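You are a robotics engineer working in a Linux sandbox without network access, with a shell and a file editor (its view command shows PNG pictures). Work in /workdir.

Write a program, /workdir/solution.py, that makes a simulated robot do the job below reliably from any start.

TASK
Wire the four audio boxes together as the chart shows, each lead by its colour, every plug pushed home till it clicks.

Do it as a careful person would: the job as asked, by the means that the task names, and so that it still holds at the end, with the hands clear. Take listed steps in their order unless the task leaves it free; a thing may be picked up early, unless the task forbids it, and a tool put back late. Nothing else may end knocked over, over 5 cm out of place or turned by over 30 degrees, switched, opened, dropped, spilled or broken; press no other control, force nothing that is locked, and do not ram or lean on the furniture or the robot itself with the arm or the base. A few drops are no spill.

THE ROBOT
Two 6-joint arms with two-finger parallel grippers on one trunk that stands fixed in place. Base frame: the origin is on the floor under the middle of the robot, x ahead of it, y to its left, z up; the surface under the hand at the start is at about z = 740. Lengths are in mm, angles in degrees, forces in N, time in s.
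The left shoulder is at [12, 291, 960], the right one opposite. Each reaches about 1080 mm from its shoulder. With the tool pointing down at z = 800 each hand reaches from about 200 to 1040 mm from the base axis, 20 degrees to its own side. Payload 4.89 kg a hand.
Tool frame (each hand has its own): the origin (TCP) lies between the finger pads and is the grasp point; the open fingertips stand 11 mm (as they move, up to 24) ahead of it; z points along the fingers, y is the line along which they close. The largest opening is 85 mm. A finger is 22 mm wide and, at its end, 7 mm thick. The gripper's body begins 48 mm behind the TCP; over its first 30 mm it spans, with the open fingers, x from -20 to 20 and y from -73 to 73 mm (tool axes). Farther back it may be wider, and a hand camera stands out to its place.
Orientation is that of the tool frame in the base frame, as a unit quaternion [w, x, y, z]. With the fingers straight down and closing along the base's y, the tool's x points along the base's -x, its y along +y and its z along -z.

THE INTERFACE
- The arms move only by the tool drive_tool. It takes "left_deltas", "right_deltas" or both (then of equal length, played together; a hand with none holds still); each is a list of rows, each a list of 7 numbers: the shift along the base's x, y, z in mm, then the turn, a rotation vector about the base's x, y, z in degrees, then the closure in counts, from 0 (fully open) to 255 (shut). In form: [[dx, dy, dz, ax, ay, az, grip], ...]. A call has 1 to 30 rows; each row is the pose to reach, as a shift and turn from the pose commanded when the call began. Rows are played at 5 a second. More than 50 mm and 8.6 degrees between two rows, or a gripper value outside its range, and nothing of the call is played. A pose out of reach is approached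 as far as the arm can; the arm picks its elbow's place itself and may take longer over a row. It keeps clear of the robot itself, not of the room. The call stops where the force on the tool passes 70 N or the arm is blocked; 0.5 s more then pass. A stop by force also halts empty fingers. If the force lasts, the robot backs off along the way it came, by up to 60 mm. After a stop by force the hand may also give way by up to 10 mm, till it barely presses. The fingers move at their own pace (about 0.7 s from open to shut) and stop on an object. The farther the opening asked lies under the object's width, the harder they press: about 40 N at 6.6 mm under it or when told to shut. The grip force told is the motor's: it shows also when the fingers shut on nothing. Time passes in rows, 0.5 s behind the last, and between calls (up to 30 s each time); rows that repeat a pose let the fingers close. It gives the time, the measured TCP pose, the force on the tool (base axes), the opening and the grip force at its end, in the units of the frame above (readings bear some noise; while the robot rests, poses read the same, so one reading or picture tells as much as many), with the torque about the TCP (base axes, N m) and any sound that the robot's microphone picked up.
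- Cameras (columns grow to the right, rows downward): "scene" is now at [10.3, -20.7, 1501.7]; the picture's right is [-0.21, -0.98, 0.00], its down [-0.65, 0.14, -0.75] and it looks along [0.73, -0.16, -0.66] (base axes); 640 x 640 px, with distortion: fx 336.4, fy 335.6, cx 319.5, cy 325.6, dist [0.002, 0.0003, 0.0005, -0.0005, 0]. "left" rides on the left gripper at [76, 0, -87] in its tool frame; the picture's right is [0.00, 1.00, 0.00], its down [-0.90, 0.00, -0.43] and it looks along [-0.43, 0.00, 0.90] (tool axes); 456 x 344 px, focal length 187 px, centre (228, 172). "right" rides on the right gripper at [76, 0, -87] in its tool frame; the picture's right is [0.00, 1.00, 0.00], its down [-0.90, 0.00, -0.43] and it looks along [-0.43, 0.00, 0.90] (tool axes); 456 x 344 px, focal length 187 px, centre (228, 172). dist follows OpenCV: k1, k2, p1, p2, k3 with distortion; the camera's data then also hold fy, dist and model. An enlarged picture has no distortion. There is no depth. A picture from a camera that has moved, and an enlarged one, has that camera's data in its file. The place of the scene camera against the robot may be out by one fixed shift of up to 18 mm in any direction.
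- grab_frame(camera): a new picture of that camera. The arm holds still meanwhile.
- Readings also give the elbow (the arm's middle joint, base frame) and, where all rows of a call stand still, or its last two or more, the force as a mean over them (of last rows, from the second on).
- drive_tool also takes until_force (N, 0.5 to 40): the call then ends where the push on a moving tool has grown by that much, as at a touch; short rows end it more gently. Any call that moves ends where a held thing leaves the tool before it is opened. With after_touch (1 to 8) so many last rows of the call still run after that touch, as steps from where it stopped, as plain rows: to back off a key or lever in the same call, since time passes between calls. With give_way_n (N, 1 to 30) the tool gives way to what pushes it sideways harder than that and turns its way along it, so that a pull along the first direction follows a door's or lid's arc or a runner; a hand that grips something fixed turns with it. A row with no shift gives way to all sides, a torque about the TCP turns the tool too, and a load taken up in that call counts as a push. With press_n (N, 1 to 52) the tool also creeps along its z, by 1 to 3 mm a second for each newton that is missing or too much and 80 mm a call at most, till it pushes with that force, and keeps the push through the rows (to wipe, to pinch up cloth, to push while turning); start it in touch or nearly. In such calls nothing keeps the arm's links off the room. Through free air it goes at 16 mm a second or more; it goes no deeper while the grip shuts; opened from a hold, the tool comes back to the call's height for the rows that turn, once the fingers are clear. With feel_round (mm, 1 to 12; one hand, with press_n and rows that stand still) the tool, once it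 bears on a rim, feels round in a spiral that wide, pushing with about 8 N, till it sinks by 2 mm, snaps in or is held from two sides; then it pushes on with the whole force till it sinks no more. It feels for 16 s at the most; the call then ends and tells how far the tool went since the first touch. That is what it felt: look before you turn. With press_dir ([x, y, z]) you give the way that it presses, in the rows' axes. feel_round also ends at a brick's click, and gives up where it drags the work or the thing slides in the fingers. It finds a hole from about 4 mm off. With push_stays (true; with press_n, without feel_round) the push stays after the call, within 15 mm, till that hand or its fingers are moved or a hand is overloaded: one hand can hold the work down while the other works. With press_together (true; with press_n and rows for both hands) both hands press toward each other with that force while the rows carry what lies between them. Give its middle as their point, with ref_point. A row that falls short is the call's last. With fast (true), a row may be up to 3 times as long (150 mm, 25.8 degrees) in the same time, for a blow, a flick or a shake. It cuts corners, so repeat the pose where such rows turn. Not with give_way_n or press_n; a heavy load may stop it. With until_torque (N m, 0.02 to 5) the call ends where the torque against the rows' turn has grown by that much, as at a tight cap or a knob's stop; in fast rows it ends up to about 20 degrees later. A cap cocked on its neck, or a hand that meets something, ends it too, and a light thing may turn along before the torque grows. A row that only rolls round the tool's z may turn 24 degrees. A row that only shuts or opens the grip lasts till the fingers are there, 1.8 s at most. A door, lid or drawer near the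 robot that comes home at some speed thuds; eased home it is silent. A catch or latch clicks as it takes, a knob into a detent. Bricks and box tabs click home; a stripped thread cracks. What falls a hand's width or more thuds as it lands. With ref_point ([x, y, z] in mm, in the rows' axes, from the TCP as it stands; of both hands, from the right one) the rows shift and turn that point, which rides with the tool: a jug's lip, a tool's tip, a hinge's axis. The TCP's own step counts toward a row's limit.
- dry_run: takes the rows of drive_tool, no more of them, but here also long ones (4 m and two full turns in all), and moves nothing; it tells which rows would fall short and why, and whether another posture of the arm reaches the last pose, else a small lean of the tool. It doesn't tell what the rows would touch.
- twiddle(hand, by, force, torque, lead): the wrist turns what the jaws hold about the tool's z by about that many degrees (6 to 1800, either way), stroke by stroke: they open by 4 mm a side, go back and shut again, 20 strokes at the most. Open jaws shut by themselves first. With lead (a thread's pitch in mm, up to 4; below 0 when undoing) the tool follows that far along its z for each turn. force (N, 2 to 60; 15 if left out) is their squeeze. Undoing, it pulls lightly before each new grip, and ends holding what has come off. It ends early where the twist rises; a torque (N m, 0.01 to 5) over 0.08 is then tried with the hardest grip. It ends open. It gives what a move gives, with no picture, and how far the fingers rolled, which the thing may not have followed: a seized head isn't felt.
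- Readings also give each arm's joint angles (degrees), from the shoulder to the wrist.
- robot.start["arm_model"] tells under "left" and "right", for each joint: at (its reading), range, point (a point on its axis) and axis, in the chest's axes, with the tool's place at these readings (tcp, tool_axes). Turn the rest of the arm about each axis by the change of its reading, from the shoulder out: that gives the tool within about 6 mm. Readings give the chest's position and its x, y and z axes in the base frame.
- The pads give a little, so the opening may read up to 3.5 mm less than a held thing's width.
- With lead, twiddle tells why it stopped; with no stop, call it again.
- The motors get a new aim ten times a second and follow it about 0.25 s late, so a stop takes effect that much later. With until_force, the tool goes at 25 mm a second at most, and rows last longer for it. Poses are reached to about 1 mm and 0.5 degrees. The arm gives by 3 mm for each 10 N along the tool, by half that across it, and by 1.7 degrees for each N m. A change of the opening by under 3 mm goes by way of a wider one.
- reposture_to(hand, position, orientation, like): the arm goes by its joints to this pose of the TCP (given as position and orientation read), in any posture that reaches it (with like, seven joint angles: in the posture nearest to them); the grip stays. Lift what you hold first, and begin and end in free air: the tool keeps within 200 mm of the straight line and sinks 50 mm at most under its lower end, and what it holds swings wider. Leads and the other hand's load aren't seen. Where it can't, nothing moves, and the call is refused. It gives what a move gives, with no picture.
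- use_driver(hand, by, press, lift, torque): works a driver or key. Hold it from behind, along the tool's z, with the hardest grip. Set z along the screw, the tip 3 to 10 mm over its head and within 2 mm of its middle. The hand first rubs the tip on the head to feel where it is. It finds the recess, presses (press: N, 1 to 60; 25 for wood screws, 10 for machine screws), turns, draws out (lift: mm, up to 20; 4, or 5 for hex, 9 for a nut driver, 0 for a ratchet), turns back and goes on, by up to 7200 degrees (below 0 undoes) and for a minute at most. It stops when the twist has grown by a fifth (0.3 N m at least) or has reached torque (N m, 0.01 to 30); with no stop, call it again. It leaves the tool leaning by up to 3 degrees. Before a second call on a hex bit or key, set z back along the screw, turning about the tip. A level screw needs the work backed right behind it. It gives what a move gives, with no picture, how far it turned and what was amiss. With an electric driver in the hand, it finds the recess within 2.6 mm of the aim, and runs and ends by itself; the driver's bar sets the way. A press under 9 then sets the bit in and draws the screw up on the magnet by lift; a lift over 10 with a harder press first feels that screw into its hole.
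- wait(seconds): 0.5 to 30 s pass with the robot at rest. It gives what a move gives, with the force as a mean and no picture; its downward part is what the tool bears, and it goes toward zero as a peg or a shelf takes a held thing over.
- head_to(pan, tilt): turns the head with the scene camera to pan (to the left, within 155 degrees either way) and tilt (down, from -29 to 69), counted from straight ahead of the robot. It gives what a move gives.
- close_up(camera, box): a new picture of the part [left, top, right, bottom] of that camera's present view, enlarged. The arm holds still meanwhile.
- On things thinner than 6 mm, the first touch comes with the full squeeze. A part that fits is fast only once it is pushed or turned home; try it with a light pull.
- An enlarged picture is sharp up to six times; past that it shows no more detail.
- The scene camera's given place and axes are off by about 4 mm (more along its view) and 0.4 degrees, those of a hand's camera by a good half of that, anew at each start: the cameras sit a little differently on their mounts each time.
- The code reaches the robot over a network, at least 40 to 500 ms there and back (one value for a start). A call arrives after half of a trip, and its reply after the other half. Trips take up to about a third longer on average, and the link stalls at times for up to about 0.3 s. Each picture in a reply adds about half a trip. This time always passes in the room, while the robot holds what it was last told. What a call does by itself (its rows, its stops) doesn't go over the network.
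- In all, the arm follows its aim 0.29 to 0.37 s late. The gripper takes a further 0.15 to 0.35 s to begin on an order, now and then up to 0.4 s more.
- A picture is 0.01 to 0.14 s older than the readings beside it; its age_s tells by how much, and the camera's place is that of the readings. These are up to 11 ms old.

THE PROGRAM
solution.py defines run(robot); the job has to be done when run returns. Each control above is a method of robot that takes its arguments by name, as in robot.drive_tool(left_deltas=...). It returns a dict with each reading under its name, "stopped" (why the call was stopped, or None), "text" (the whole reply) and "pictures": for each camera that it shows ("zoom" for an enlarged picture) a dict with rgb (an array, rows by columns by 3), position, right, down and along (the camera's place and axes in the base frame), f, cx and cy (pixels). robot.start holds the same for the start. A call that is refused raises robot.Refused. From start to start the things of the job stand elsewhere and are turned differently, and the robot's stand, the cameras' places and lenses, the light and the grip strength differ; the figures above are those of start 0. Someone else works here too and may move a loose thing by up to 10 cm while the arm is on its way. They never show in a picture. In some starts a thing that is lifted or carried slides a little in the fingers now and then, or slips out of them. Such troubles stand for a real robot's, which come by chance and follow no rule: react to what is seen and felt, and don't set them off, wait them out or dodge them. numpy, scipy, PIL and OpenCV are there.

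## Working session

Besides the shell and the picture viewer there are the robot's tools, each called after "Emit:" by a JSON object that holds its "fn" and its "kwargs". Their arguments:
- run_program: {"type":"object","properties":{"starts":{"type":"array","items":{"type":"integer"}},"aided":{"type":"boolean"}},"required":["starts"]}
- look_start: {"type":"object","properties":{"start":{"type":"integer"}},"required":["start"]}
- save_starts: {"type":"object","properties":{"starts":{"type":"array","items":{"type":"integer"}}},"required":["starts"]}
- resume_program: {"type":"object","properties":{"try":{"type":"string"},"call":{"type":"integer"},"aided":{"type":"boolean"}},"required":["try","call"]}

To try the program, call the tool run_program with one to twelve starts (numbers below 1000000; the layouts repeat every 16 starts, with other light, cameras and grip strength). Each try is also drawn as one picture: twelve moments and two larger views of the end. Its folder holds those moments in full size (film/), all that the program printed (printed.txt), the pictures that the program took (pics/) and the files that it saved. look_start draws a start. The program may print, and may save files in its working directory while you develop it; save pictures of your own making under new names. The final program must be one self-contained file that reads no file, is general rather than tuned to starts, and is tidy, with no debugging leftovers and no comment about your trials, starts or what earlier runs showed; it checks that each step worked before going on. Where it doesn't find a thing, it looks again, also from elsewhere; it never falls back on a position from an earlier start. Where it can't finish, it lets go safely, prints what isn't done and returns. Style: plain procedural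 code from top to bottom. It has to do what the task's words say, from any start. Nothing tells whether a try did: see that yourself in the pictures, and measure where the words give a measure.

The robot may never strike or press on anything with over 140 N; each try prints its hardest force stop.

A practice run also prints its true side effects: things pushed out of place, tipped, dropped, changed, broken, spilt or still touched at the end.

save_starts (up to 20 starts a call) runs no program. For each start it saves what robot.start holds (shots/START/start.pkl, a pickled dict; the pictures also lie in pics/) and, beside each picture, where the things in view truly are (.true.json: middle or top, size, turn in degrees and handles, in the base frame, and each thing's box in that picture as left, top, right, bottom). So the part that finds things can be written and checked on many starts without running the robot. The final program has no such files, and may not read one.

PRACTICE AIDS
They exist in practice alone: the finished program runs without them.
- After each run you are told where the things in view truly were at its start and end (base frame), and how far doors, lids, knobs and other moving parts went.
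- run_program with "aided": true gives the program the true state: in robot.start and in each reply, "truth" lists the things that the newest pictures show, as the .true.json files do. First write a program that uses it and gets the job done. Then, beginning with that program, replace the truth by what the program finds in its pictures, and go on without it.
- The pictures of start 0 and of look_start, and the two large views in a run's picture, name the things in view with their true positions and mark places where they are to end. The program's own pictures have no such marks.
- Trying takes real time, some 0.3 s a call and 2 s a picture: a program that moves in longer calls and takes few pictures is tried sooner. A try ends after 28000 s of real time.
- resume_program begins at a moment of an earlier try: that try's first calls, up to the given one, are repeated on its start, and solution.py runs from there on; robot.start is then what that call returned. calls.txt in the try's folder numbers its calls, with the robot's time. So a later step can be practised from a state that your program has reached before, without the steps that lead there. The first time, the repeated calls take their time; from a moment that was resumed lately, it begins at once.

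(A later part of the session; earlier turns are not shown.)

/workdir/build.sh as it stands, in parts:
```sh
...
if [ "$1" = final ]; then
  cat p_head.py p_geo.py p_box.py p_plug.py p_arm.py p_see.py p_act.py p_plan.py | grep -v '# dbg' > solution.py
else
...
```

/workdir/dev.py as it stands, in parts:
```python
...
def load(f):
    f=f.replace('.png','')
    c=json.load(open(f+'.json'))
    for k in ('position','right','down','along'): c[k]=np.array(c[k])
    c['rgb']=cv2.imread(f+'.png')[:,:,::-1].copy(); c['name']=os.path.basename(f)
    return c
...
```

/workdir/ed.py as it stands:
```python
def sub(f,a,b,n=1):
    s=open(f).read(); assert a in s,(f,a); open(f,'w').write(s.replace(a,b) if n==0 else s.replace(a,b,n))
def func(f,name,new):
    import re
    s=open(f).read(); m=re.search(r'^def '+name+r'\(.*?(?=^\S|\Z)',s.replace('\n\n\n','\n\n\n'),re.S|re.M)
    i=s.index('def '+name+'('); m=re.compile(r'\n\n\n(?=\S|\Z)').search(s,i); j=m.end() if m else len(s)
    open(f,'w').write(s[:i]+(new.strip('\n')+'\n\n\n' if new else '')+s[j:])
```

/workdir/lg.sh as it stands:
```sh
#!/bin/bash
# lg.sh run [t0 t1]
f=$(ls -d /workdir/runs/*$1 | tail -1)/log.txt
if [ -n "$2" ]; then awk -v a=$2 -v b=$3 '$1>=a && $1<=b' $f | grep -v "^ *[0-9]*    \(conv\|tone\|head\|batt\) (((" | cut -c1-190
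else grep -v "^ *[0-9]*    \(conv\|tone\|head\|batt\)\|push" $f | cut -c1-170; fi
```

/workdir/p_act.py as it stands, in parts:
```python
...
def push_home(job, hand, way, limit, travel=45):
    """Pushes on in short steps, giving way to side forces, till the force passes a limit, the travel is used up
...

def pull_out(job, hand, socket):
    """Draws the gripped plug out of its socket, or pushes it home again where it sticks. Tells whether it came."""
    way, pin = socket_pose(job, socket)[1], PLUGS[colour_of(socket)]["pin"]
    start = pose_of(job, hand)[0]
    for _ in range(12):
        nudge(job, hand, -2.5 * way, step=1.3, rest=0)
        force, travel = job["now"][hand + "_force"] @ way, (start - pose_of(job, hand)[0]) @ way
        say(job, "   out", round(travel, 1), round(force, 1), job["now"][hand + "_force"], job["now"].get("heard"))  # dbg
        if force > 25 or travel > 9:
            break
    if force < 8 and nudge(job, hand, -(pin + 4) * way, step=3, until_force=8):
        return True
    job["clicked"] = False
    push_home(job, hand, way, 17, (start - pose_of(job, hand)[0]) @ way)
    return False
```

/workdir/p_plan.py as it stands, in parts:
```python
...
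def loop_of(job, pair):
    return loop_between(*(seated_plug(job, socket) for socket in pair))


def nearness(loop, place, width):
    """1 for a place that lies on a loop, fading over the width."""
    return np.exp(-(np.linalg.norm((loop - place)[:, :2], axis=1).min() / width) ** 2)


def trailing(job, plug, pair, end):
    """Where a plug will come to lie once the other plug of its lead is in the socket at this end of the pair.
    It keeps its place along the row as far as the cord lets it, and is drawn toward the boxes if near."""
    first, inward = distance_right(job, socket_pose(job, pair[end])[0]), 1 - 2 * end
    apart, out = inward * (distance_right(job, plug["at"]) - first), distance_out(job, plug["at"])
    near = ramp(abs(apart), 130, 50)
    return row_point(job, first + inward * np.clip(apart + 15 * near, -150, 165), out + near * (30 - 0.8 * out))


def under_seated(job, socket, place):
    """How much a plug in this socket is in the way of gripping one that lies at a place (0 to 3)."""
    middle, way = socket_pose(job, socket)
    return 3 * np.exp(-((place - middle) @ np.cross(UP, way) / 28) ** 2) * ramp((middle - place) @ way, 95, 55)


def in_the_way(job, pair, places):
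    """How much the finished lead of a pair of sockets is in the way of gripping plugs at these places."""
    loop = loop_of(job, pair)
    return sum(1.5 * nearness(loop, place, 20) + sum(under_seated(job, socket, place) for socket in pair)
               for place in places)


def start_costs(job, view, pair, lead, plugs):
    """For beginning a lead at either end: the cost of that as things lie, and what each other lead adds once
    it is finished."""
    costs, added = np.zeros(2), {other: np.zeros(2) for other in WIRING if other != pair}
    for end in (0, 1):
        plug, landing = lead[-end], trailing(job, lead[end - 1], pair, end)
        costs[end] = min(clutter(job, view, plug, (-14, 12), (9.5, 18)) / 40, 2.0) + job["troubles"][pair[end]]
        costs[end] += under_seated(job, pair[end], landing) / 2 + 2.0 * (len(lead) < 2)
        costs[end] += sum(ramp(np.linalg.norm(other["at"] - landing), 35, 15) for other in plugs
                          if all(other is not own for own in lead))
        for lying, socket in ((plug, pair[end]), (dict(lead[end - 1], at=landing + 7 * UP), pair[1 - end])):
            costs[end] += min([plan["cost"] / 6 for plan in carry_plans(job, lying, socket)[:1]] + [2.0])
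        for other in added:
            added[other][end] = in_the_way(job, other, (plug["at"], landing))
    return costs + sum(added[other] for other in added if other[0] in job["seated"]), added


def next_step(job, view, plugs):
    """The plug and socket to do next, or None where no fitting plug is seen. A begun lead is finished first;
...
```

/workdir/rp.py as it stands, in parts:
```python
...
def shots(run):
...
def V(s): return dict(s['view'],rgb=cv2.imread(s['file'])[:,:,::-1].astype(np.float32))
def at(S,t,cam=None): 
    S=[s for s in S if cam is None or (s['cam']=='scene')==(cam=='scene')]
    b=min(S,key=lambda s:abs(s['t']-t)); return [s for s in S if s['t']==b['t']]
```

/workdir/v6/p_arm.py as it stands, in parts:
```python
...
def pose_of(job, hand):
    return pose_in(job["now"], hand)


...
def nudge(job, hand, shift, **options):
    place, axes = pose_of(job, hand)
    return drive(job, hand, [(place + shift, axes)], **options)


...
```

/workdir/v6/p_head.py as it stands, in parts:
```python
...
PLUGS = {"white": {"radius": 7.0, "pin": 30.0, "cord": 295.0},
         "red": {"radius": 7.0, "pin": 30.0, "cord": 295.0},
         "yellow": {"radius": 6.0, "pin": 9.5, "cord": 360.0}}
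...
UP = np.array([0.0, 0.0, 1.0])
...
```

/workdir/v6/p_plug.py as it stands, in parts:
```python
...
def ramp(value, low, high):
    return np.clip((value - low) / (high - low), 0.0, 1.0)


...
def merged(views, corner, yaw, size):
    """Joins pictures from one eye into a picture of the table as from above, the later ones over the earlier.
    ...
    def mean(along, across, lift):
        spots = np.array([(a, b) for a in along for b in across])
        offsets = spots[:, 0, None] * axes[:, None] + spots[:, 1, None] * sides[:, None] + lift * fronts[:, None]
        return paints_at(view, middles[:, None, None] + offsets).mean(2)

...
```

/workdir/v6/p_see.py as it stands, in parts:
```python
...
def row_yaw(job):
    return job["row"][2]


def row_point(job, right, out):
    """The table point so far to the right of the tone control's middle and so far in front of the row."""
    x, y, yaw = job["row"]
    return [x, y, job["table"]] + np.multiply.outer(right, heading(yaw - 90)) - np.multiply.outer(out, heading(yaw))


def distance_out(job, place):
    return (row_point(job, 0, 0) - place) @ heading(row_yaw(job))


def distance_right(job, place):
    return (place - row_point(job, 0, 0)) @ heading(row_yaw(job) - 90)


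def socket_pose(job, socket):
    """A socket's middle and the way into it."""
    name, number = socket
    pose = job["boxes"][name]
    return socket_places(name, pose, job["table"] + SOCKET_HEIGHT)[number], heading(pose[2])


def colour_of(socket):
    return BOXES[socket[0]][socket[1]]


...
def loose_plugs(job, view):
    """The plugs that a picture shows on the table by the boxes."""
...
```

View /workdir/runs/030_start106/film.png

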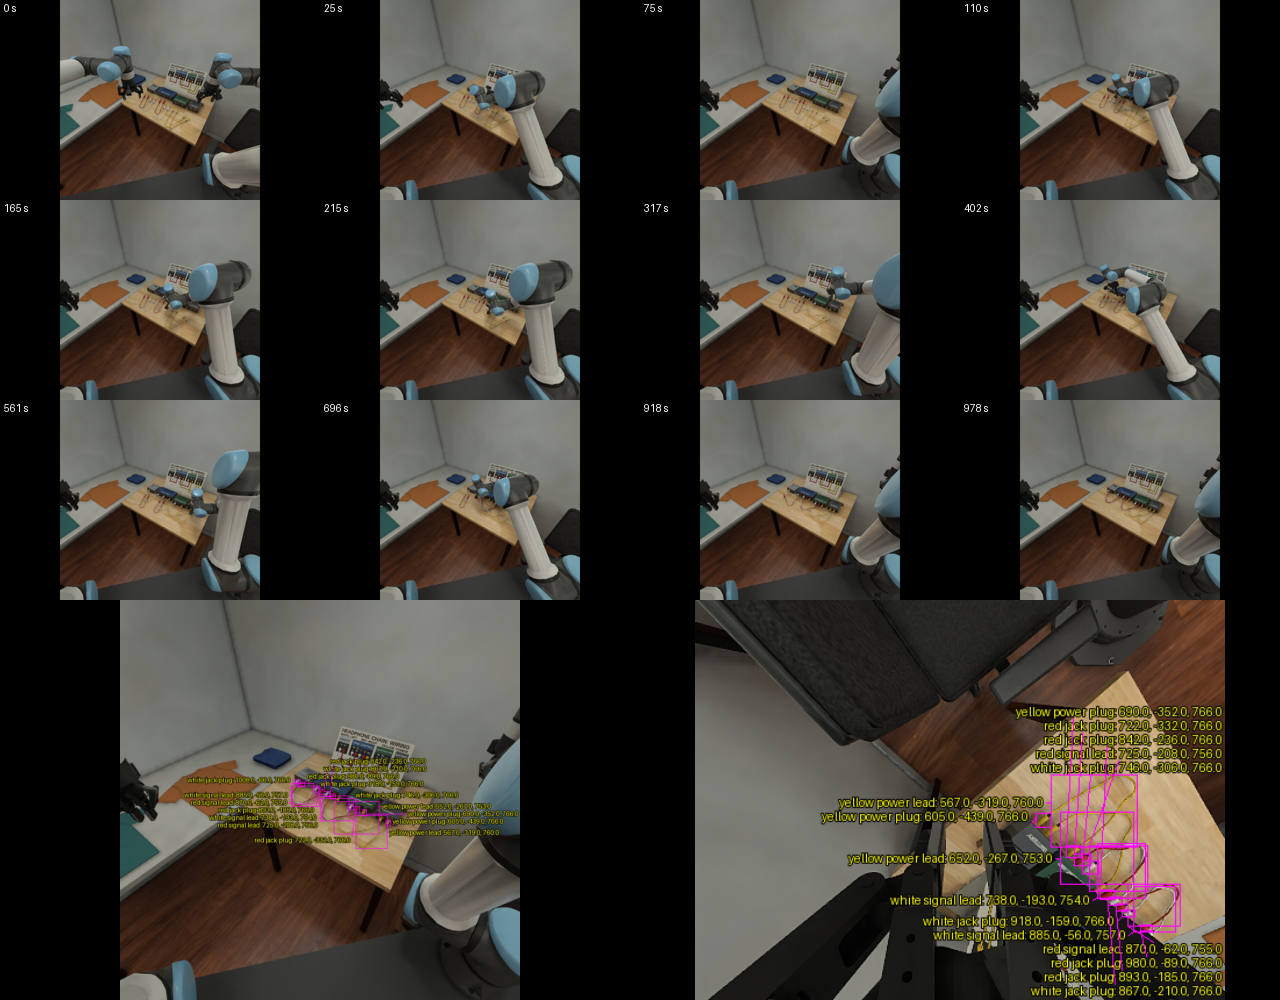

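```bash
cd /workdir && ./lg.sh 030_start103 495 520; ./lg.sh 030_start99 660 800 | grep -v push; ./lg.sh 030_start98 495 530;  ./lg.sh 030_start107 765 905 | grep -v push; grep -h "  tone" runs/030_start103/log.txt | sed -n 8,12p; for r in runs/030_*; do echo $r; grep "doubt\|pressed\|^ *[0-9]* seated" $r/log.txt | tail -4; tail -22 $r/log.txt | grep gap | tail -12| awk '{printf "%s%s:%s ",$3,$4,$5}'; echo; done
```

```text
 495    out 0.8 9.5 [9.8, -3.7, -0.9] None
 496    out 3.7 10.0 [10.4, -3.8, 0.1] None
 497    out 6.2 8.6 [8.0, -4.2, -0.1] None
 498    out 9.2 10.0 [9.8, -4.4, 0.1] None
 498    push 0.0 [10. -4.  0.] -10
 499    push -0.0 [0. 1. 0.] 1
 501    push 0.3 [-6.  6.  2.] 9
 502    push 3.5 [-6.  6.  1.] 8
 503    push 7.2 [-5.  7.  1.] 9
 504    push 9.6 [-10.   8.   1.] 13
 518    tone (([-0., -0.,  0.]), ([1. , 1. , 0. , 1. , 0.6]))
 518    head (([ 0., -0., -0.]), ([0.2, 0. , 0.5]))
 518    conv (([-0., -0., -0.]), ([1., 1.]))
 518    batt (([0., 0., 0.]), ([0.6, 0.5]))
 518 survey 7 [('r', 2.0), ('r', 2.0), ('w', 2.0), ('w', 2.0), ('r', 1.5)]
 518   ends [(11, 1.5), (11, 1.5), (29, 0.8), (31, 0.6)]
 518 red s,d,yaw -12 32 45 -> ('tone control', 3) ['right', 29, 0, 560, -14]
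 660    out 0.1 5.3 [4.8, -2.7, 0.7] None
 662    out 1.3 8.5 [7.2, -4.8, 0.7] None
 663    out 4.5 8.5 [6.9, -5.2, -0.2] None
 664    out 6.9 8.3 [5.5, -6.2, 0.8] None
 665    out 9.3 7.9 [4.9, -6.3, -0.2] None
 692    tone (([0.1, 0. , 0. ]), ([1. , 1. , 0.1, 0.3, 1. ]))
 692    head (([0., 0., 0.]), ([0.1, 0.1, 0.6]))
 692    conv (([ 0.,  0., -0.]), ([0.4, 0.4]))
 692    batt (([-0., -0.,  0.]), ([1. , 0.5]))
 692 survey 8 [('r', 2.0), ('w', 2.0), ('y', 2.0), ('y', 2.0)]
 692   ends [(1, 2.0), (1, 2.0), (39, 0.9), (45, 0.4)]
 692 white s,d,yaw -41 49 -41 -> ('tone control', 0) ['right', 22, 0, 741, 7]
 703   look [-1.2  1.1  0.1] z 7.1 dyaw 0 tilt 4 sc 2.05 fit 0.98
 713   grip [0, 0, 24, 0] True w 13.0
 722   box (([ 0.3, -0.1,  0.9]), ([0.8, 0.2, 0. , 0.2, 0. ]))
 722   held [0.4 0.4 0.6] [-0.  0. -1.] 1.0 1
 729   in 18.8 [-4.3, 3.1, 0.8]
 736   home True [ 2.   0.8 -0.4] 11
 751    tone (([ 0.2,  0.1, -1.2]), ([0.2, 1. , 0.1, 0.3, 1. ]))
 751    head (([-0., -0., -0.]), ([0.1, 0.2, 0.6]))
 751    conv (([-0.1, -0.1, -0. ]), ([0.4, 0.3]))
 751    batt (([ 0.,  0., -0.]), ([1. , 0.5]))
 751 survey 9 [('r', 2.0), ('y', 2.0), ('y', 2.0)]
 751   ends [(2, 2.0), (1, 2.0), (15, 0.9), (45, 0.5)]
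 751 red s,d,yaw -8 131 -65 -> ('tone control', 1) ['right', 22, 0, 735, 7]
 764   look [ 0.8 -0.2 -4.3] z 2.7 dyaw -1 tilt 3 sc 2.05 fit 0.76
 774   grip [0, 0, 24, 0] True w 13.3
 784   box (([0.2, 0.2, 0.4]), ([0. , 0.7, 0. , 0. , 0.3]))
 784   held [-0.   0.2  0.4] [-0.  0. -0.] 1.0 1
 791   in 18.4 [-5.8, 3.8, 0.2]
 796   home True [-0.1  0.1  0.3] 9
 496    out 4.5 10.1 [9.5, -4.7, 0.4] None
 497    out 7.4 9.2 [8.5, -4.5, 0.4] None
 498    out 11.7 4.7 [4.8, -1.8, 0.4] None
 527    tone (([-0.,  0., -0.]), ([1., 1., 0., 0., 1.]))
 527    head (([-0.1,  0. ,  0. ]), ([1. , 1. , 0.5]))
 527    conv (([-0., -0.,  0.]), ([1., 1.]))
 527    batt (([ 0.,  0., -0.]), ([1. , 0.5]))
 527 survey 4 [('w', 2.0), ('w', 2.0), ('w', 2.0), ('r', 2.0), ('r', 2.0), ('r', 2.0), ('y', 2.0), ('y', 2.0)]
 527   ends [(49, 2.0), (49, 2.0), (4, 2.0), (3, 2.0), (41, 0.8), (46, 0.5)]
 527 white s,d,yaw 170 49 -32 -> ('headphone amp', 0) ['right', 22, 0, 552, 7]
 768    tone (([-0.,  0.,  0.]), ([0.4, 0.2, 0.2, 1. , 0.6]))
 768    head (([ 0.2, -0.5,  0.1]), ([0.3, 0.2, 0.6]))
 768    conv (([-0., -0.,  0.]), ([0.4, 0.2]))
 768    batt (([-0.,  0., -0.]), ([0.6, 0.6]))
 768 survey 11 [('r', 1.5)]
 768   ends [(8, 1.5), (8, 1.5)]
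 768 red s,d,yaw -124 58 43 -> ('tone control', 3) ['right', 22, 0, 742, 7]
 780   look [-16.   -2.1   0. ] z 7.0 dyaw 2 tilt 0 sc 1.97 fit 0.0
 782   look [2.7 2.  0. ] z 7.0 dyaw -4 tilt 0 sc 1.81 fit 0.0
 791   grip [12, 0, 18, 2] True w 13.2
 794    stop: row 4 (right hand): the force on the tool changed by as much as was asked; the  {'until_force': 3.5}
 795    pull [0.4, 0.7, 1.0]
 804    stop: row 5 (right hand): the force on the tool changed by as much as was asked; the  {'until_force': 3.5}
 807    stop: row 5 (right hand): the force on the tool changed by as much as was asked; the  {'until_force': 3.5}
 830    tone (([ 0. , -0.1, -0. ]), ([0.4, 0.2, 0.2, 1. , 0.6]))
 830    head (([ 0.,  0., -0.]), ([0.3, 0.3, 0.6]))
 830    conv (([ 0. , -0. ,  0.1]), ([0.4, 0.3]))
 830    batt (([ 0.,  0., -0.]), ([0.6, 0.6]))
 830 survey 11 [('r', 2.0)]
 830   ends [(3, 2.0), (2, 2.0), (44, 0.5)]
 830 red s,d,yaw -127 65 40 -> ('tone control', 3) ['right', 22, 0, 744, 7]
 842   look [-19.6  -1.5  -0.1] z 6.9 dyaw 4 tilt -1 sc 1.9 fit 0.46
 844   look [2.9 0.7 0.6] z 7.6 dyaw 0 tilt 0 sc 2.05 fit 0.48
 844   blocked True 12 20
 848   best pull pin 386
 848   blockers [((1.0), ('tone control', 0)), ((0.6), ('converter', 1))]
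 848   spot 0.9 -19 130
 862 seated ('tone control', 0) right 22 0 [-0.2  0.4  0.1] 2.05 0.96
 871    out 0.1 5.9 [4.7, -3.6, -1.0] None
 872    out 1.6 8.6 [7.7, -4.5, 0.3] None
 873    out 3.9 8.9 [8.2, -4.4, 0.2] None
 874    out 6.1 7.6 [7.9, -2.8, -0.7] None
 876    out 9.3 7.6 [7.3, -3.5, 0.5] None
 902    tone (([-0.1,  0.1,  0. ]), ([1. , 0.2, 0.2, 1. , 0.6]))
 902    head (([ 0., -0.,  0.]), ([0.3, 0.3, 0.6]))
 902    conv (([-0. ,  0.1,  0. ]), ([0.5, 0.4]))
 902    batt (([ 0., -0.,  0.]), ([0.6, 0.6]))
 902 survey 10 [('r', 2.0), ('w', 1.9)]
 902   ends [(2, 2.0), (2, 2.0), (39, 1.0), (40, 0.9)]
 902 red s,d,yaw -99 145 63 -> ('tone control', 3) ['right', 22, 0, 690, 7]
 456    tone (([-0.,  0.,  0.]), ([1. , 1. , 0. , 1. , 0.6]))
 518    tone (([-0., -0.,  0.]), ([1. , 1. , 0. , 1. , 0.6]))
 572    tone (([-0.1, -0. ,  0. ]), ([1. , 1. , 0.2, 1. , 0.6]))
 633    tone (([ 0.1, -1.1,  0.4]), ([1. , 1. , 0. , 0.1, 0.6]))
 695    tone (([ 0.6, -0.9, -0.3]), ([1. , 0. , 0. , 0.1, 0.6]))
runs/030_start101
tone1:0.7 tone4:0.3 tone0:0.5 tone3:0.8 tone2:0.6 head0:0.5 head2:0.4 head1:0.6 conv0:0.8 conv1:0.9 batt0:0.5 batt1:0.4 
runs/030_start103
 485 seated ('tone control', 2) right 22 0 [2.2 0.5 0.2] 1.92 0.56
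tone3:0.4 tone0:0.5 tone2:0.5 tone1:0.6 tone4:0.6 head2:0.5 head1:0.3 head0:0.6 conv0:0.5 conv1:0.9 batt1:0.5 batt0:0.3 
runs/030_start106
 679 seated ('tone control', 2) right 22 0 [ 2.7 -0.   0.2] 2.05 0.58
tone1:0.3 tone4:0.4 tone0:0.5 tone3:0.5 tone2:0.6 head2:0.3 head1:0.5 head0:0.8 conv1:0.2 conv0:0.4 batt1:0.3 batt0:0.3 
runs/030_start107
 862 seated ('tone control', 0) right 22 0 [-0.2  0.4  0.1] 2.05 0.96
tone1:0.3 tone4:0.3 tone0:0.3 tone3:0.2 tone2:0.4 head0:0.5 head2:0.5 head1:0.5 conv1:0.5 conv0:0.4 batt1:0.3 batt0:0.4 
runs/030_start80
tone1:0.5 tone2:0.4 tone4:-0.1 tone3:0.5 tone0:0.5 head2:0.3 head1:0.7 head0:0.5 conv1:0.5 conv0:0.4 batt0:0.4 batt1:0.3 
runs/030_start96
tone4:0.2 tone0:0.5 tone3:0.5 tone2:0.3 tone1:0.3 head2:0.5 head1:0.6 head0:0.5 conv0:0.2 conv1:0.5 batt1:0.3 batt0:0.3 
runs/030_start98
1099 seated ('converter', 0) left 35 0 [-1.7 -0.4  0.2] 2.01 1.0
1109   pressed False [-12.5, 12.2, 1.1]
1132 seated ('converter', 1) right 22 20 [ 1.3  0.3 -0. ] 1.88 0.6
1145   pressed False [-17.7, 9.6, 0.2]
tone4:1.4 tone3:1.6 tone0:0.5 tone2:1.1 tone1:1.1 head1:0.5 head0:0.3 head2:0.4 batt1:0.3 batt0:0.5 
runs/030_start99
 652 seated ('tone control', 1) right 22 0 [ 3.1  0.2 -0.3] 1.83 0.58
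tone1:0.5 tone4:-0.0 tone0:0.4 tone3:0.7 tone2:0.4 head0:0.4 head2:0.7 head1:0.7 conv1:0.4 conv0:0.4 batt1:0.2 batt0:0.2 
```

```bash
cd /workdir && mkdir -p v7 && cp p_*.py v7/ && ./lg.sh 030_start98 1070 1170 | grep -v "push" | cut -c1-110 | grep -v "gap \(tone\|head\|batt\)"; awk '$2>=497 && $2<=507' runs/030_start103/calls.txt | cut -c1-200 | head -12; grep -c . runs/030_start103/calls.txt
```

```text
1071   home True [-0.4 -0.   0.5] 13
1088    tone None
1088    head None
1088    conv None
1088    gap conv 1 3.2 1.8 0.8
1088    gap conv 0 3.0 2.0 0.9
1088    batt (([ 0., -0.,  0.]), ([0.5, 0.5]))
1088   doubtful {('converter', 1), ('converter', 0)}
1099 seated ('converter', 0) left 35 0 [-1.7 -0.4  0.2] 2.01 1.0
1109   pressed False [-12.5, 12.2, 1.1]
1132 seated ('converter', 1) right 22 20 [ 1.3  0.3 -0. ] 1.88 0.6
1145   pressed False [-17.7, 9.6, 0.2]
1162    tone None
1162    head None
1162    conv None
1162    batt (([-0.,  0., -0.]), ([0.5, 0.5]))
1162 troubles [0, 1, 0, 0, 0, 2, 0, 0, 0, 0, 0, 0]
269 497.0 s drive_tool
270 498.2 s drive_tool
271 499.4 s drive_tool
272 500.6 s drive_tool
273 501.8 s drive_tool
274 503.0 s drive_tool
275 504.2 s drive_tool
276 506.9 s drive_tool
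479
```

```bash
cd /workdir && cat > e10.py <<'E'
from ed import *
A='p_act.py'; P='p_plan.py'
func(A,'pull_out','''def pull_out(job, hand, socket):
    """Draws the gripped plug out of its socket, or pushes it home again where it sticks. Tells whether it came."""
    way, start = socket_pose(job, socket)[1], pose_of(job, hand)[0]
    nudge(job, hand, -(PLUGS[colour_of(socket)]["pin"] + 11) * way, step=2, rest=2, until_force=22)
    say(job, "   out", round((start - pose_of(job, hand)[0]) @ way, 1), job["now"][hand + "_force"])  # dbg
    if job["now"][hand + "_force"] @ way < 4:
        return True
    job["clicked"] = False
    push_home(job, hand, way, 17, (start - pose_of(job, hand)[0]) @ way)
    return False
''')
func(P,'trailing','''def landings_of(job, plug, pair, end):
    """Places where a plug may come to lie once the other plug of its lead is in the socket at this end of the pair.
    It about keeps its place along the row, as far as the cord lets it, and is pushed toward the boxes."""
    first, inward = distance_right(job, socket_pose(job, pair[end])[0]), 1 - 2 * end
    apart, out = inward * (distance_right(job, plug["at"]) - first), distance_out(job, plug["at"])
    near = ramp(abs(apart), 110, 60)
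    apart, out = np.clip(apart + 20 * near, -150, 185), out - 11 + near * (14 - 0.35 * out)
    return [row_point(job, first + inward * (apart + aside), max(out - ahead, 30))
            for aside, ahead in ((0, 0), (13, 28), (-13, -8))]
''')
func(P,'in_the_way','''def in_the_way(job, pair, places):
    """How much the finished lead of a pair of sockets is in the way of gripping a plug, as a mean over its places."""
    loop = loop_of(job, pair)
    return np.mean([1.5 * nearness(loop, place, 20) + sum(under_seated(job, socket, place) for socket in pair)
                    for place in places])
''')
sub(P,'''        plug, landing = lead[-end], trailing(job, lead[end - 1], pair, end)
''','''        plug, landings = lead[-end], landings_of(job, lead[end - 1], pair, end)
''')
sub(P,'''        costs[end] += under_seated(job, pair[end], landing) / 2 + 2.0 * (len(lead) < 2)
        costs[end] += sum(ramp(np.linalg.norm(other["at"] - landing), 35, 15) for other in plugs
                          if all(other is not own for own in lead))
        for lying, socket in ((plug, pair[end]), (dict(lead[end - 1], at=landing + 7 * UP), pair[1 - end])):
''','''        costs[end] += np.mean([under_seated(job, pair[end], place) for place in landings]) / 2 + 2.0 * (len(lead) < 2)
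        costs[end] += sum(ramp(np.linalg.norm(other["at"] - landings, axis=1), 35, 15).mean() for other in plugs
                          if all(other is not own for own in lead))
        for lying, socket in ((plug, pair[end]), (dict(lead[end - 1], at=landings[0] + 7 * UP), pair[1 - end])):
''')
sub(P,'in_the_way(job, other, (plug["at"], landing))','in_the_way(job, other, [plug["at"]]) + in_the_way(job, other, landings)')
E
python e10.py && ./build.sh && cat > t30.py <<'E'
# planned order at the first survey, per layout
import re,types
from rp import *
if len(sys.argv)>1: exec(open(sys.argv[1]+'/p_plan.py').read())
def say(job,*w,quiet=False):
    if w[0]=='order': print(*w,end=' ')
seen={}
for r in sorted(glob.glob('runs/02[08]_*')): seen[int(r.split('start')[1])%16]=r[5:]
for lay,run in sorted(seen.items()):
    S=shots(run); t=[s['t'] for s in S if s['cam']=='scene' and 'scene' in s['job']['mounts']][0]; L=[s for s in at(S,t,'scene') if 'scene' in s['job']['mounts']]
    st=pickle.load(open('shots/%d/start.pkl'%lay,'rb')); job=dict(L[0]['job'],robot=types.SimpleNamespace(start=st),bystanders={},waiting=set())
    view=merged([V(s) for s in L[:4]], row_point(job, -400, -60), row_yaw(job), (970, 430)); plugs=loose_plugs(job,view)
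    print(lay,len(plugs),end=' '); print(next_step(job,view,plugs)[1])
E
(python t30.py > x.txt &  python t30.py v7 > y.txt; wait; paste -d'\n' y.txt x.txt)
```

```text
0 12 order [5, 0, 3, 2, 4, 1] 3.4 [0.  0.2] ('headphone amp', 2)
0 12 order [5, 0, 3, 2, 1, 4] 4.3 [0.  0.2]
1 12 order [5, 1, 0, 4, 3, 2] 7.7 [0. 0.] ('headphone amp', 2)
('headphone amp', 2)
2 12 order [5, 3, 1, 0, 2, 4] 9.1 [0.  0.1] ('headphone amp', 2)
1 12 order [5, 4, 3, 1, 0, 2] 6.7 [0. 0.]
3 12 order [5, 3, 1, 0, 2, 4] 7.4 [0.  0.6] ('headphone amp', 2)
('headphone amp', 2)
4 12 order [4, 3, 1, 0, 2, 5] 6.8 [0.  0.1] ('tone control', 4)
2 12 order [5, 4, 3, 0, 2, 1] 10.3 [0. 0.]
5 12 order [2, 4, 5, 3, 1, 0] 6.5 [0.5 0.1] ('headphone amp', 0)
('headphone amp', 2)
6 12 order [3, 1, 0, 2, 4, 5] 2.6 [0.7 0. ] ('headphone amp', 1)
3 12 order [5, 3, 1, 0, 2, 4] 8.0 [0.  0.5]
7 12 order [2, 4, 3, 1, 0, 5] 4.7 [0. 0.] ('tone control', 2)
('headphone amp', 2)
8 12 order [5, 1, 0, 2, 4, 3] 7.8 [0.  0.3] ('headphone amp', 2)
4 12 order [4, 3, 0, 1, 2, 5] 7.5 [0. 0.]
9 12 order [2, 4, 3, 1, 5, 0] 6.1 [0.2 0.1] ('headphone amp', 0)
('tone control', 4)
10 12 order [2, 4, 5, 3, 0, 1] 6.6 [0.  0.1] ('tone control', 2)
5 12 order [4, 5, 3, 1, 0, 2] 6.8 [0. 0.]
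11 12 order [1, 0, 3, 2, 4, 5] 4.8 [0.8 0.2] ('tone control', 1)
('tone control', 4)
14 12 order [5, 3, 1, 0, 2, 4] 4.0 [0. 0.] ('headphone amp', 2)
6 12 order [0, 3, 1, 2, 4, 5] 2.9 [0.  0.3]
15 12 order [2, 0, 3, 4, 5, 1] 3.7 [0. 0.] ('tone control', 2)
('converter', 0)

7 12 order [2, 4, 3, 5, 1, 0] 6.0 [0.  0.3]

('tone control', 2)

8 12 order [2, 4, 5, 3, 0, 1] 8.0 [0.  1.4]

('tone control', 2)

9 12 order [2, 4, 5, 3, 1, 0] 6.2 [0.2 0.1]

('headphone amp', 0)

10 12 order [4, 5, 3, 0, 1, 2] 6.6 [0. 0.]

('tone control', 4)

11 12 order [2, 3, 1, 0, 4, 5] 4.3 [0. 0.]

('tone control', 2)

14 12 order [3, 0, 2, 1, 5, 4] 4.6 [0.5 0. ]

('headphone amp', 1)

15 12 order [2, 1, 0, 3, 4, 5] 3.9 [0.  0.1]

('tone control', 2)
```

```bash
cd /workdir && ls && wc -l p_*.py solution.py && cat build.sh
```

```text
base0.py
build.sh
dev.py
e1.py
e10.py
e2.py
e3.py
e4.py
e5.py
e6.py
e7.py
e8.py
e9.py
ed.py
land.pkl
lg.sh
mkres.py
mont.py
p_act.py
p_arm.py
p_box.py
p_dbg.py
p_exp.py
p_geo.py
p_head.py
p_plan.py
p_plug.py
p_see.py
ph.py
pics
pics.py
rings16.pkl
rp.py
runs
shots
solution.py
st.py
start0
sz
t1.py
t10.py
t11.py
t12.py
t13.py
t14.py
t15.py
t16.py
t17.py
t18.py
t19.py
t2.py
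t20.py
t21.py
t22.py
t23.py
t24.py
t25.py
t26.py
t27.py
t28.py
t29.py
t3.py
t30.py
t4.py
t5.py
t6.py
t7.py
t8.py
t9.py
th.py
v
v3_debug.py
v4
v4_debug.py
v5
v5_debug.py
v6
v7
x.txt
y.txt
zz.py
   487 p_act.py
   184 p_arm.py
   151 p_box.py
    36 p_dbg.py
    31 p_exp.py
    65 p_geo.py
    40 p_head.py
   326 p_plan.py
   260 p_plug.py
   237 p_see.py
  1786 solution.py
  3603 total
#!/bin/bash
cd /workdir
if [ "$1" = final ]; then
  cat p_head.py p_geo.py p_box.py p_plug.py p_arm.py p_see.py p_act.py p_plan.py | grep -v '# dbg' > solution.py
else
  cat p_head.py p_dbg.py p_geo.py p_box.py p_plug.py p_arm.py p_see.py p_act.py p_plan.py > solution.py
fi
python -m pyflakes solution.py 2>/dev/null || python -c "import solution"
```

```bash
cd /workdir && cat p_head.py p_dbg.py p_geo.py p_box.py
```

```text
"""Wires the converter, tone control, headphone amp and battery together, one plug at a time.

The head camera finds the boxes and the loose plugs. A hand camera measures each plug before it is
gripped and again in the fingers, and the plug is pushed into its socket until it is heard to click.
Lengths are in mm, angles in degrees, forces in N.
"""
import itertools

import cv2
import numpy as np
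from scipy import ndimage
from scipy.optimize import least_squares
from scipy.spatial.transform import Rotation

# The boxes with their sockets' colours from left to right, and the pairs of sockets that the chart joins.
BOXES = {"converter": ("white", "red"), "tone control": ("white", "red", "white", "red", "yellow"),
         "headphone amp": ("white", "red", "yellow"), "battery": ("yellow", "yellow")}
WIRING = [(("converter", 0), ("tone control", 0)), (("converter", 1), ("tone control", 1)),
          (("tone control", 2), ("headphone amp", 0)), (("tone control", 3), ("headphone amp", 1)),
          (("tone control", 4), ("battery", 0)), (("headphone amp", 2), ("battery", 1))]
SOCKET_STEP, SOCKET_HEIGHT, RING_RADIUS = 36.0, 26.0, 9.25
BOX_HEIGHT, BOX_DEPTH, BOX_MARGIN = 53.0, 100.0, 34.0

# A plug's measures; places along its axis count from the middle of its body.
PLUGS = {"white": {"radius": 7.0, "pin": 30.0, "cord": 295.0},
         "red": {"radius": 7.0, "pin": 30.0, "cord": 295.0},
         "yellow": {"radius": 6.0, "pin": 9.5, "cord": 360.0}}
COLOURS = list(PLUGS)
BODY_FRONT, BODY_RIM, PLUG_TAIL = 15.0, -12.5, -23.0
RELIEF = (-14.5, 3.9, -23.0, 2.7)

# The robot.
UP = np.array([0.0, 0.0, 1.0])
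TABLE_HEIGHT = 740.0
PARKED = {"right": np.array([430.0, -620.0, 1100.0]), "left": np.array([480.0, 380.0, 1100.0])}
FINGERTIP, FINGER_HALF = 24.4, 11.0
HAND_CAMERA = np.array([76.0, 0.0, -87.0])
SNAG = 3.5


RESUME = None
SHORT = []
def say(job, *words, quiet=False):
    with np.printoptions(suppress=True, linewidth=200):
        line = "%4.0f " % job["now"]["clock"] + " ".join(str(w) for w in words)
    line = line.replace("array", "").replace("np.float64", "").replace("np.int64", "")
    with open("log.txt", "a") as f:
        f.write(line + "\n")
def finish_log():
    pass


SHOTS = [0]
def note(job, view, camera):
    import pickle
    SHOTS[0] += 1
    keep = {k: job[k] for k in ("table", "mounts", "casts", "boxes", "seated", "bystanders", "troubles", "row", "pulls", "unplugged", "waiting") if k in job}
    keep["now"] = {k: v for k, v in job["now"].items() if k not in ("pictures", "arm_model")}
    with open("states.pkl", "ab") as f:
        pickle.dump((SHOTS[0], camera, {k: v for k, v in view.items() if k != "rgb"}, keep), f)


def resumed(robot):
    import base64, pickle
    _, job, start, code = min(pickle.loads(base64.b64decode(RESUME)), key=lambda c: abs(c[0] - robot.start["clock"]))
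    for key, value in start.items():
        if key not in robot.start: robot.start[key] = value
    job["robot"] = robot
    job["now"] = robot.wait(seconds=0.5)
    for lens in job["lenses"].values(): lens["rgb"] = np.zeros(lens["rgb"])
    job["lenses"]["scene"] = as_view(robot.grab_frame(camera="scene")["pictures"]["scene"])
    job["grip"] = {h: 255 if job["now"][h + "_finger_force"] > 5 else round(255 * (1 - min(job["now"][h + "_grip_width"] + 0.3, 85) / 85)) for h in PARKED}
    exec(code, globals(), {"job": job})
    print("".join(l[:130].rstrip() + "\n" for l in open("log.txt") if not any(w in l for w in ("push", "    tone", "    head", "    conv", "    batt", "  box", "  in ", "order", "ends"))))


# ---------------------------------------------------------------- geometry and pictures

def unit(v):
    return np.asarray(v, float) / np.linalg.norm(v)


def heading(yaw):
    """The level unit vector at this angle (degrees) from the base's x."""
    return np.array([np.cos(np.radians(yaw)), np.sin(np.radians(yaw)), 0.0])


def yaw_of(v):
    return float(np.degrees(np.arctan2(v[1], v[0])))


def wrap(angle):
    return (angle + 180.0) % 360.0 - 180.0


def turn(axis, degrees):
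    return Rotation.from_rotvec(unit(axis) * np.radians(degrees)).as_matrix()


def tool_axes(yaw, pitch, roll=0.0):
    """Tool axes with the fingers down, leaning ahead along yaw by pitch, rolled about that heading."""
    return turn(UP, yaw) @ turn([1, 0, 0], roll) @ turn([0, 1, 0], -pitch) @ np.diag([-1.0, 1.0, -1.0])


def as_view(picture):
    """A picture with its camera: place p and axes R (columns: right, down, along)."""
    axes = np.column_stack([picture["right"], picture["down"], picture["along"]])
    return {"rgb": np.asarray(picture["rgb"], np.float32), "p": np.array(picture["position"], float),
            "R": Rotation.from_matrix(axes).as_matrix(), "f": picture["f"], "fy": picture.get("fy", picture["f"]),
            "cx": picture["cx"], "cy": picture["cy"], "dist": picture.get("dist")}


def project(view, points):
    q = (np.asarray(points, float) - view["p"]) @ view["R"]
    depth = np.maximum(q[..., 2], 1.0)
    x, y = q[..., 0] / depth, q[..., 1] / depth
    if view["dist"] is not None:
        k1, k2, p1, p2, k3 = view["dist"]
        r2 = np.minimum(x * x + y * y, 4.0)
        gain = 1 + r2 * (k1 + r2 * (k2 + r2 * k3))
        x, y = x * gain + 2 * p1 * x * y + p2 * (r2 + 2 * x * x), y * gain + p1 * (r2 + 2 * y * y) + 2 * p2 * x * y
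    return np.stack([view["cx"] + view["f"] * x, view["cy"] + view["fy"] * y], -1)


def in_view(view, points, margin=0.0):
    uv = project(view, points)
    rows, columns = view["rgb"].shape[:2]
    return (uv[..., 0] > margin) & (uv[..., 0] < columns - margin) & (uv[..., 1] > margin) & (uv[..., 1] < rows - margin)


def sample(view, points, image=None):
    """The picture's values (or those of an image made from it) where these points show."""
    uv = (project(view, points) - 0.5).astype(np.float32)
    image = view["rgb"] if image is None else image
    count = uv[..., 0].size
    flat = np.zeros((-(-count // 1000) * 1000, 2), np.float32)
    flat[:count] = uv.reshape(-1, 2)
    values = cv2.remap(image, flat.reshape(-1, 1000, 2), None, cv2.INTER_LINEAR, borderMode=cv2.BORDER_CONSTANT)
    return values.reshape(len(flat), -1)[:count].reshape(uv.shape[:-1] + image.shape[2:])


# ---------------------------------------------------------------- boxes and sockets

def socket_places(name, pose, height):
    """The middles of a box's sockets, left to right. A pose is x, y and the heading into the box."""
    count = len(BOXES[name])
    steps = (np.arange(count) - (count - 1) / 2) * SOCKET_STEP
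    return np.array([pose[0], pose[1], height]) + steps[:, None] * heading(pose[2] - 90)


def paint_of(rgb):
    """Tells white, red and yellow paint apart."""
    green, blue = rgb[..., 1] / (rgb[..., 0] + 1), rgb[..., 2] / (rgb[..., 0] + 1)
    return np.where(green < 0.52, "red", np.where(blue < 0.58 * green, "yellow", "white"))


def ring_scores(view, points, yaw):
    """For each colour, how well a socket's ring shows round each of these points (0 to 1)."""
    bright = np.log(view["rgb"][..., 0] + 8)
    side = heading(yaw - 90)
    scores = {colour: 0.0 for colour in PLUGS}
    paints = paint_of(view["rgb"])
    masks = np.dstack([cv2.dilate((paints == colour).astype(np.uint8), np.ones((2, 2))) for colour in PLUGS])
    masks = masks.astype(np.float32)
    for angle in np.radians(np.arange(0, 360, 30)):
        out = np.cos(angle) * side + np.sin(angle) * UP
        inner, band, outer = (sample(view, points + r * out, bright) for r in (6.0, RING_RADIUS, 12.5))
        contrast = np.clip(band - np.maximum(inner, outer), 0.0, 0.45) / (0.45 * 12)
        painted = sample(view, points + RING_RADIUS * out, masks)
        for k, colour in enumerate(PLUGS):
            scores[colour] = scores[colour] + contrast * painted[..., k]
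    return scores


def search_box(view, name, guess, height, reach, swing, taken=()):
    """The pose near a guess at which the box's rings show best, and their mean score.
    taken: the places of other boxes' sockets."""
    count = len(BOXES[name])
    span = int(reach + count * SOCKET_STEP / 2)
    depth = int(reach + count * SOCKET_STEP / 2 * np.sin(np.radians(swing))) + 1
    across, ahead = np.meshgrid(np.arange(-span, span + 1.0), np.arange(-depth, depth + 1.0))
    grid = np.array([guess[0], guess[1], height]) + across[..., None] * heading(guess[2] - 90) \
        + ahead[..., None] * heading(guess[2])
    scores = ring_scores(view, grid, guess[2])
    for place in taken:
        for colour in scores:
            scores[colour][np.linalg.norm(grid - place, axis=2) < 20] = 0
    near = (np.abs(across) <= reach) & (np.abs(ahead) <= reach)
    best = (-1.0, guess)
    for angle in sorted(np.arange(-swing, swing + 0.1, 1.0), key=abs):
        total = 0.0
        for k, colour in enumerate(BOXES[name]):
            step = (k - (count - 1) / 2) * SOCKET_STEP
            shift = np.float32([[1, 0, -step * np.cos(np.radians(angle))], [0, 1, -step * np.sin(np.radians(angle))]])
            total = total + cv2.warpAffine(np.float32(scores[colour]), shift, across.shape[::-1])
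        total = cv2.GaussianBlur(total, (0, 0), 0.7) * near / count
        spot = np.unravel_index(total.argmax(), total.shape)
        if total[spot] > best[0]:
            best = (float(total[spot]), np.array([grid[spot][0], grid[spot][1], guess[2] + angle]))
    return best[1], best[0]


def ring_rays(view, name, pose, height):
    """Rays (camera axes) through the middle line of the painted rings, and the socket that each belongs to."""
    angles = np.radians(np.arange(0, 360, 10))
    out = np.cos(angles)[:, None] * heading(pose[2] - 90) + np.sin(angles)[:, None] * UP
    radii = np.arange(5.2, 13.35, 0.1)
    rays, owners = [], []
    for k, middle in enumerate(socket_places(name, pose, height)):
        points = middle + out[:, None] * radii[:, None]
        colours = sample(view, points)
        for direction, line, seen in zip(out, colours, in_view(view, points, 2).all(1)):
            level = line[:, 0]
            peak = int(ndimage.uniform_filter1d(level, 21).argmax())
            if not seen or not 18 <= peak <= len(radii) - 19 or paint_of(line[peak]) != BOXES[name][k]:
                continue
            top, low_in, low_out = level[peak - 5:peak + 6].mean(), level[:peak].min(), level[peak:].min()
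            if top + 8 < 1.4 * (max(low_in, low_out) + 8):
                continue
            edges = []
            for way, low in ((-1, low_in), (1, low_out)):
                run = level[peak::way] - (top + low) / 2
                i = int(np.argmax(run < 0))
                if i > 0:
                    edges.append(radii[peak] + way * 0.1 * (i - 1 + run[i - 1] / (run[i - 1] - run[i])))
            if len(edges) == 2 and 1.7 < edges[1] - edges[0] < 3.7:
                rays.append((middle + direction * np.mean(edges) - view["p"]) @ view["R"])
                owners.append(k)
    return np.reshape(rays, (-1, 3)), np.array(owners, int)


def ring_misfit(place, axes, rays, owners, name, pose, height):
    """How far (mm, on the box's front) each ray passes from its ring's middle line."""
    middles = socket_places(name, pose, height)[owners]
    normal, directions = heading(pose[2]), rays @ axes.T
    hits = place + directions * (((middles - place) @ normal) / (directions @ normal))[:, None]
    return np.linalg.norm(hits - middles, axis=1) - RING_RADIUS


def fit_box(view, name, pose, height):
    """Refines a box's pose in one picture. Also gives, for each socket, the share of its ring that agrees."""
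    start, agreed = np.array(pose, float), np.zeros(len(BOXES[name]))
    for _ in range(3):
        rays, owners = ring_rays(view, name, pose, height)
        if len(rays) < 12:
            return start, agreed * 0

        def misfit(x):
            return np.r_[ring_misfit(view["p"], view["R"], rays, owners, name, x, height), [0.05, 0.05, 0.4] * (x - start)]

        fit = least_squares(misfit, pose, loss="soft_l1", f_scale=0.15)
        pose = fit.x
        agreed = np.bincount(owners[np.abs(fit.fun[:len(rays)]) < 0.5], minlength=len(agreed)) / 36
    return pose, agreed


def white_cast(view, name, pose, height):
    """The camera's colour cast (log ratios red/green and green/blue), read off a box's white rings."""
    rays, owners = ring_rays(view, name, pose, height)
    white = np.array(BOXES[name])[owners] == "white"
    logs = np.log(sample(view, view["p"] + rays[white] @ view["R"].T) + 4)
    return np.median(logs[:, :2] - logs[:, 1:], axis=0) - 0.055


def fit_mount(sightings, boxes, height, shift, slack):
    """Fits a camera's error on its mount to the rings that it saw, with the boxes' poses and the sockets'
    height. shift (mm) tells how far the camera may be off, slack how far the height and the boxes may be."""
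    names = sorted({name for _, name, _, _ in sightings})
    start = np.concatenate([np.zeros(6), [height]] + [boxes[name] for name in names])
    spread = np.r_[[0.4] * 3, [shift] * 3, slack[0], [slack[1]] * (len(start) - 7)]

    def misfit(x):
        poses, errors = dict(zip(names, x[7:].reshape(-1, 3))), []
        for view, name, rays, owners in sightings:
            camera = corrected(view, x[:6])
            errors.append(ring_misfit(camera["p"], camera["R"], rays, owners, name, poses[name], x[6]))
        return np.concatenate(errors)

    def weighed(x):
        errors = misfit(x)
        return np.r_[errors / (1 + (errors / 0.3) ** 2) ** 0.25, 0.4 * (x - start) / spread]

    x = least_squares(weighed, start, x_scale=np.minimum(spread, 1.0)).x
    return x[:6], x[6], dict(zip(names, x[7:].reshape(-1, 3))), float(np.median(np.abs(misfit(x))))


def corrected(view, mount):
    """The view with the camera's error on its mount (turn in degrees, shift in mm, camera axes) taken out."""
    return dict(view, R=view["R"] @ Rotation.from_rotvec(mount[:3], degrees=True).as_matrix(),
                p=view["p"] + view["R"] @ mount[3:])
```

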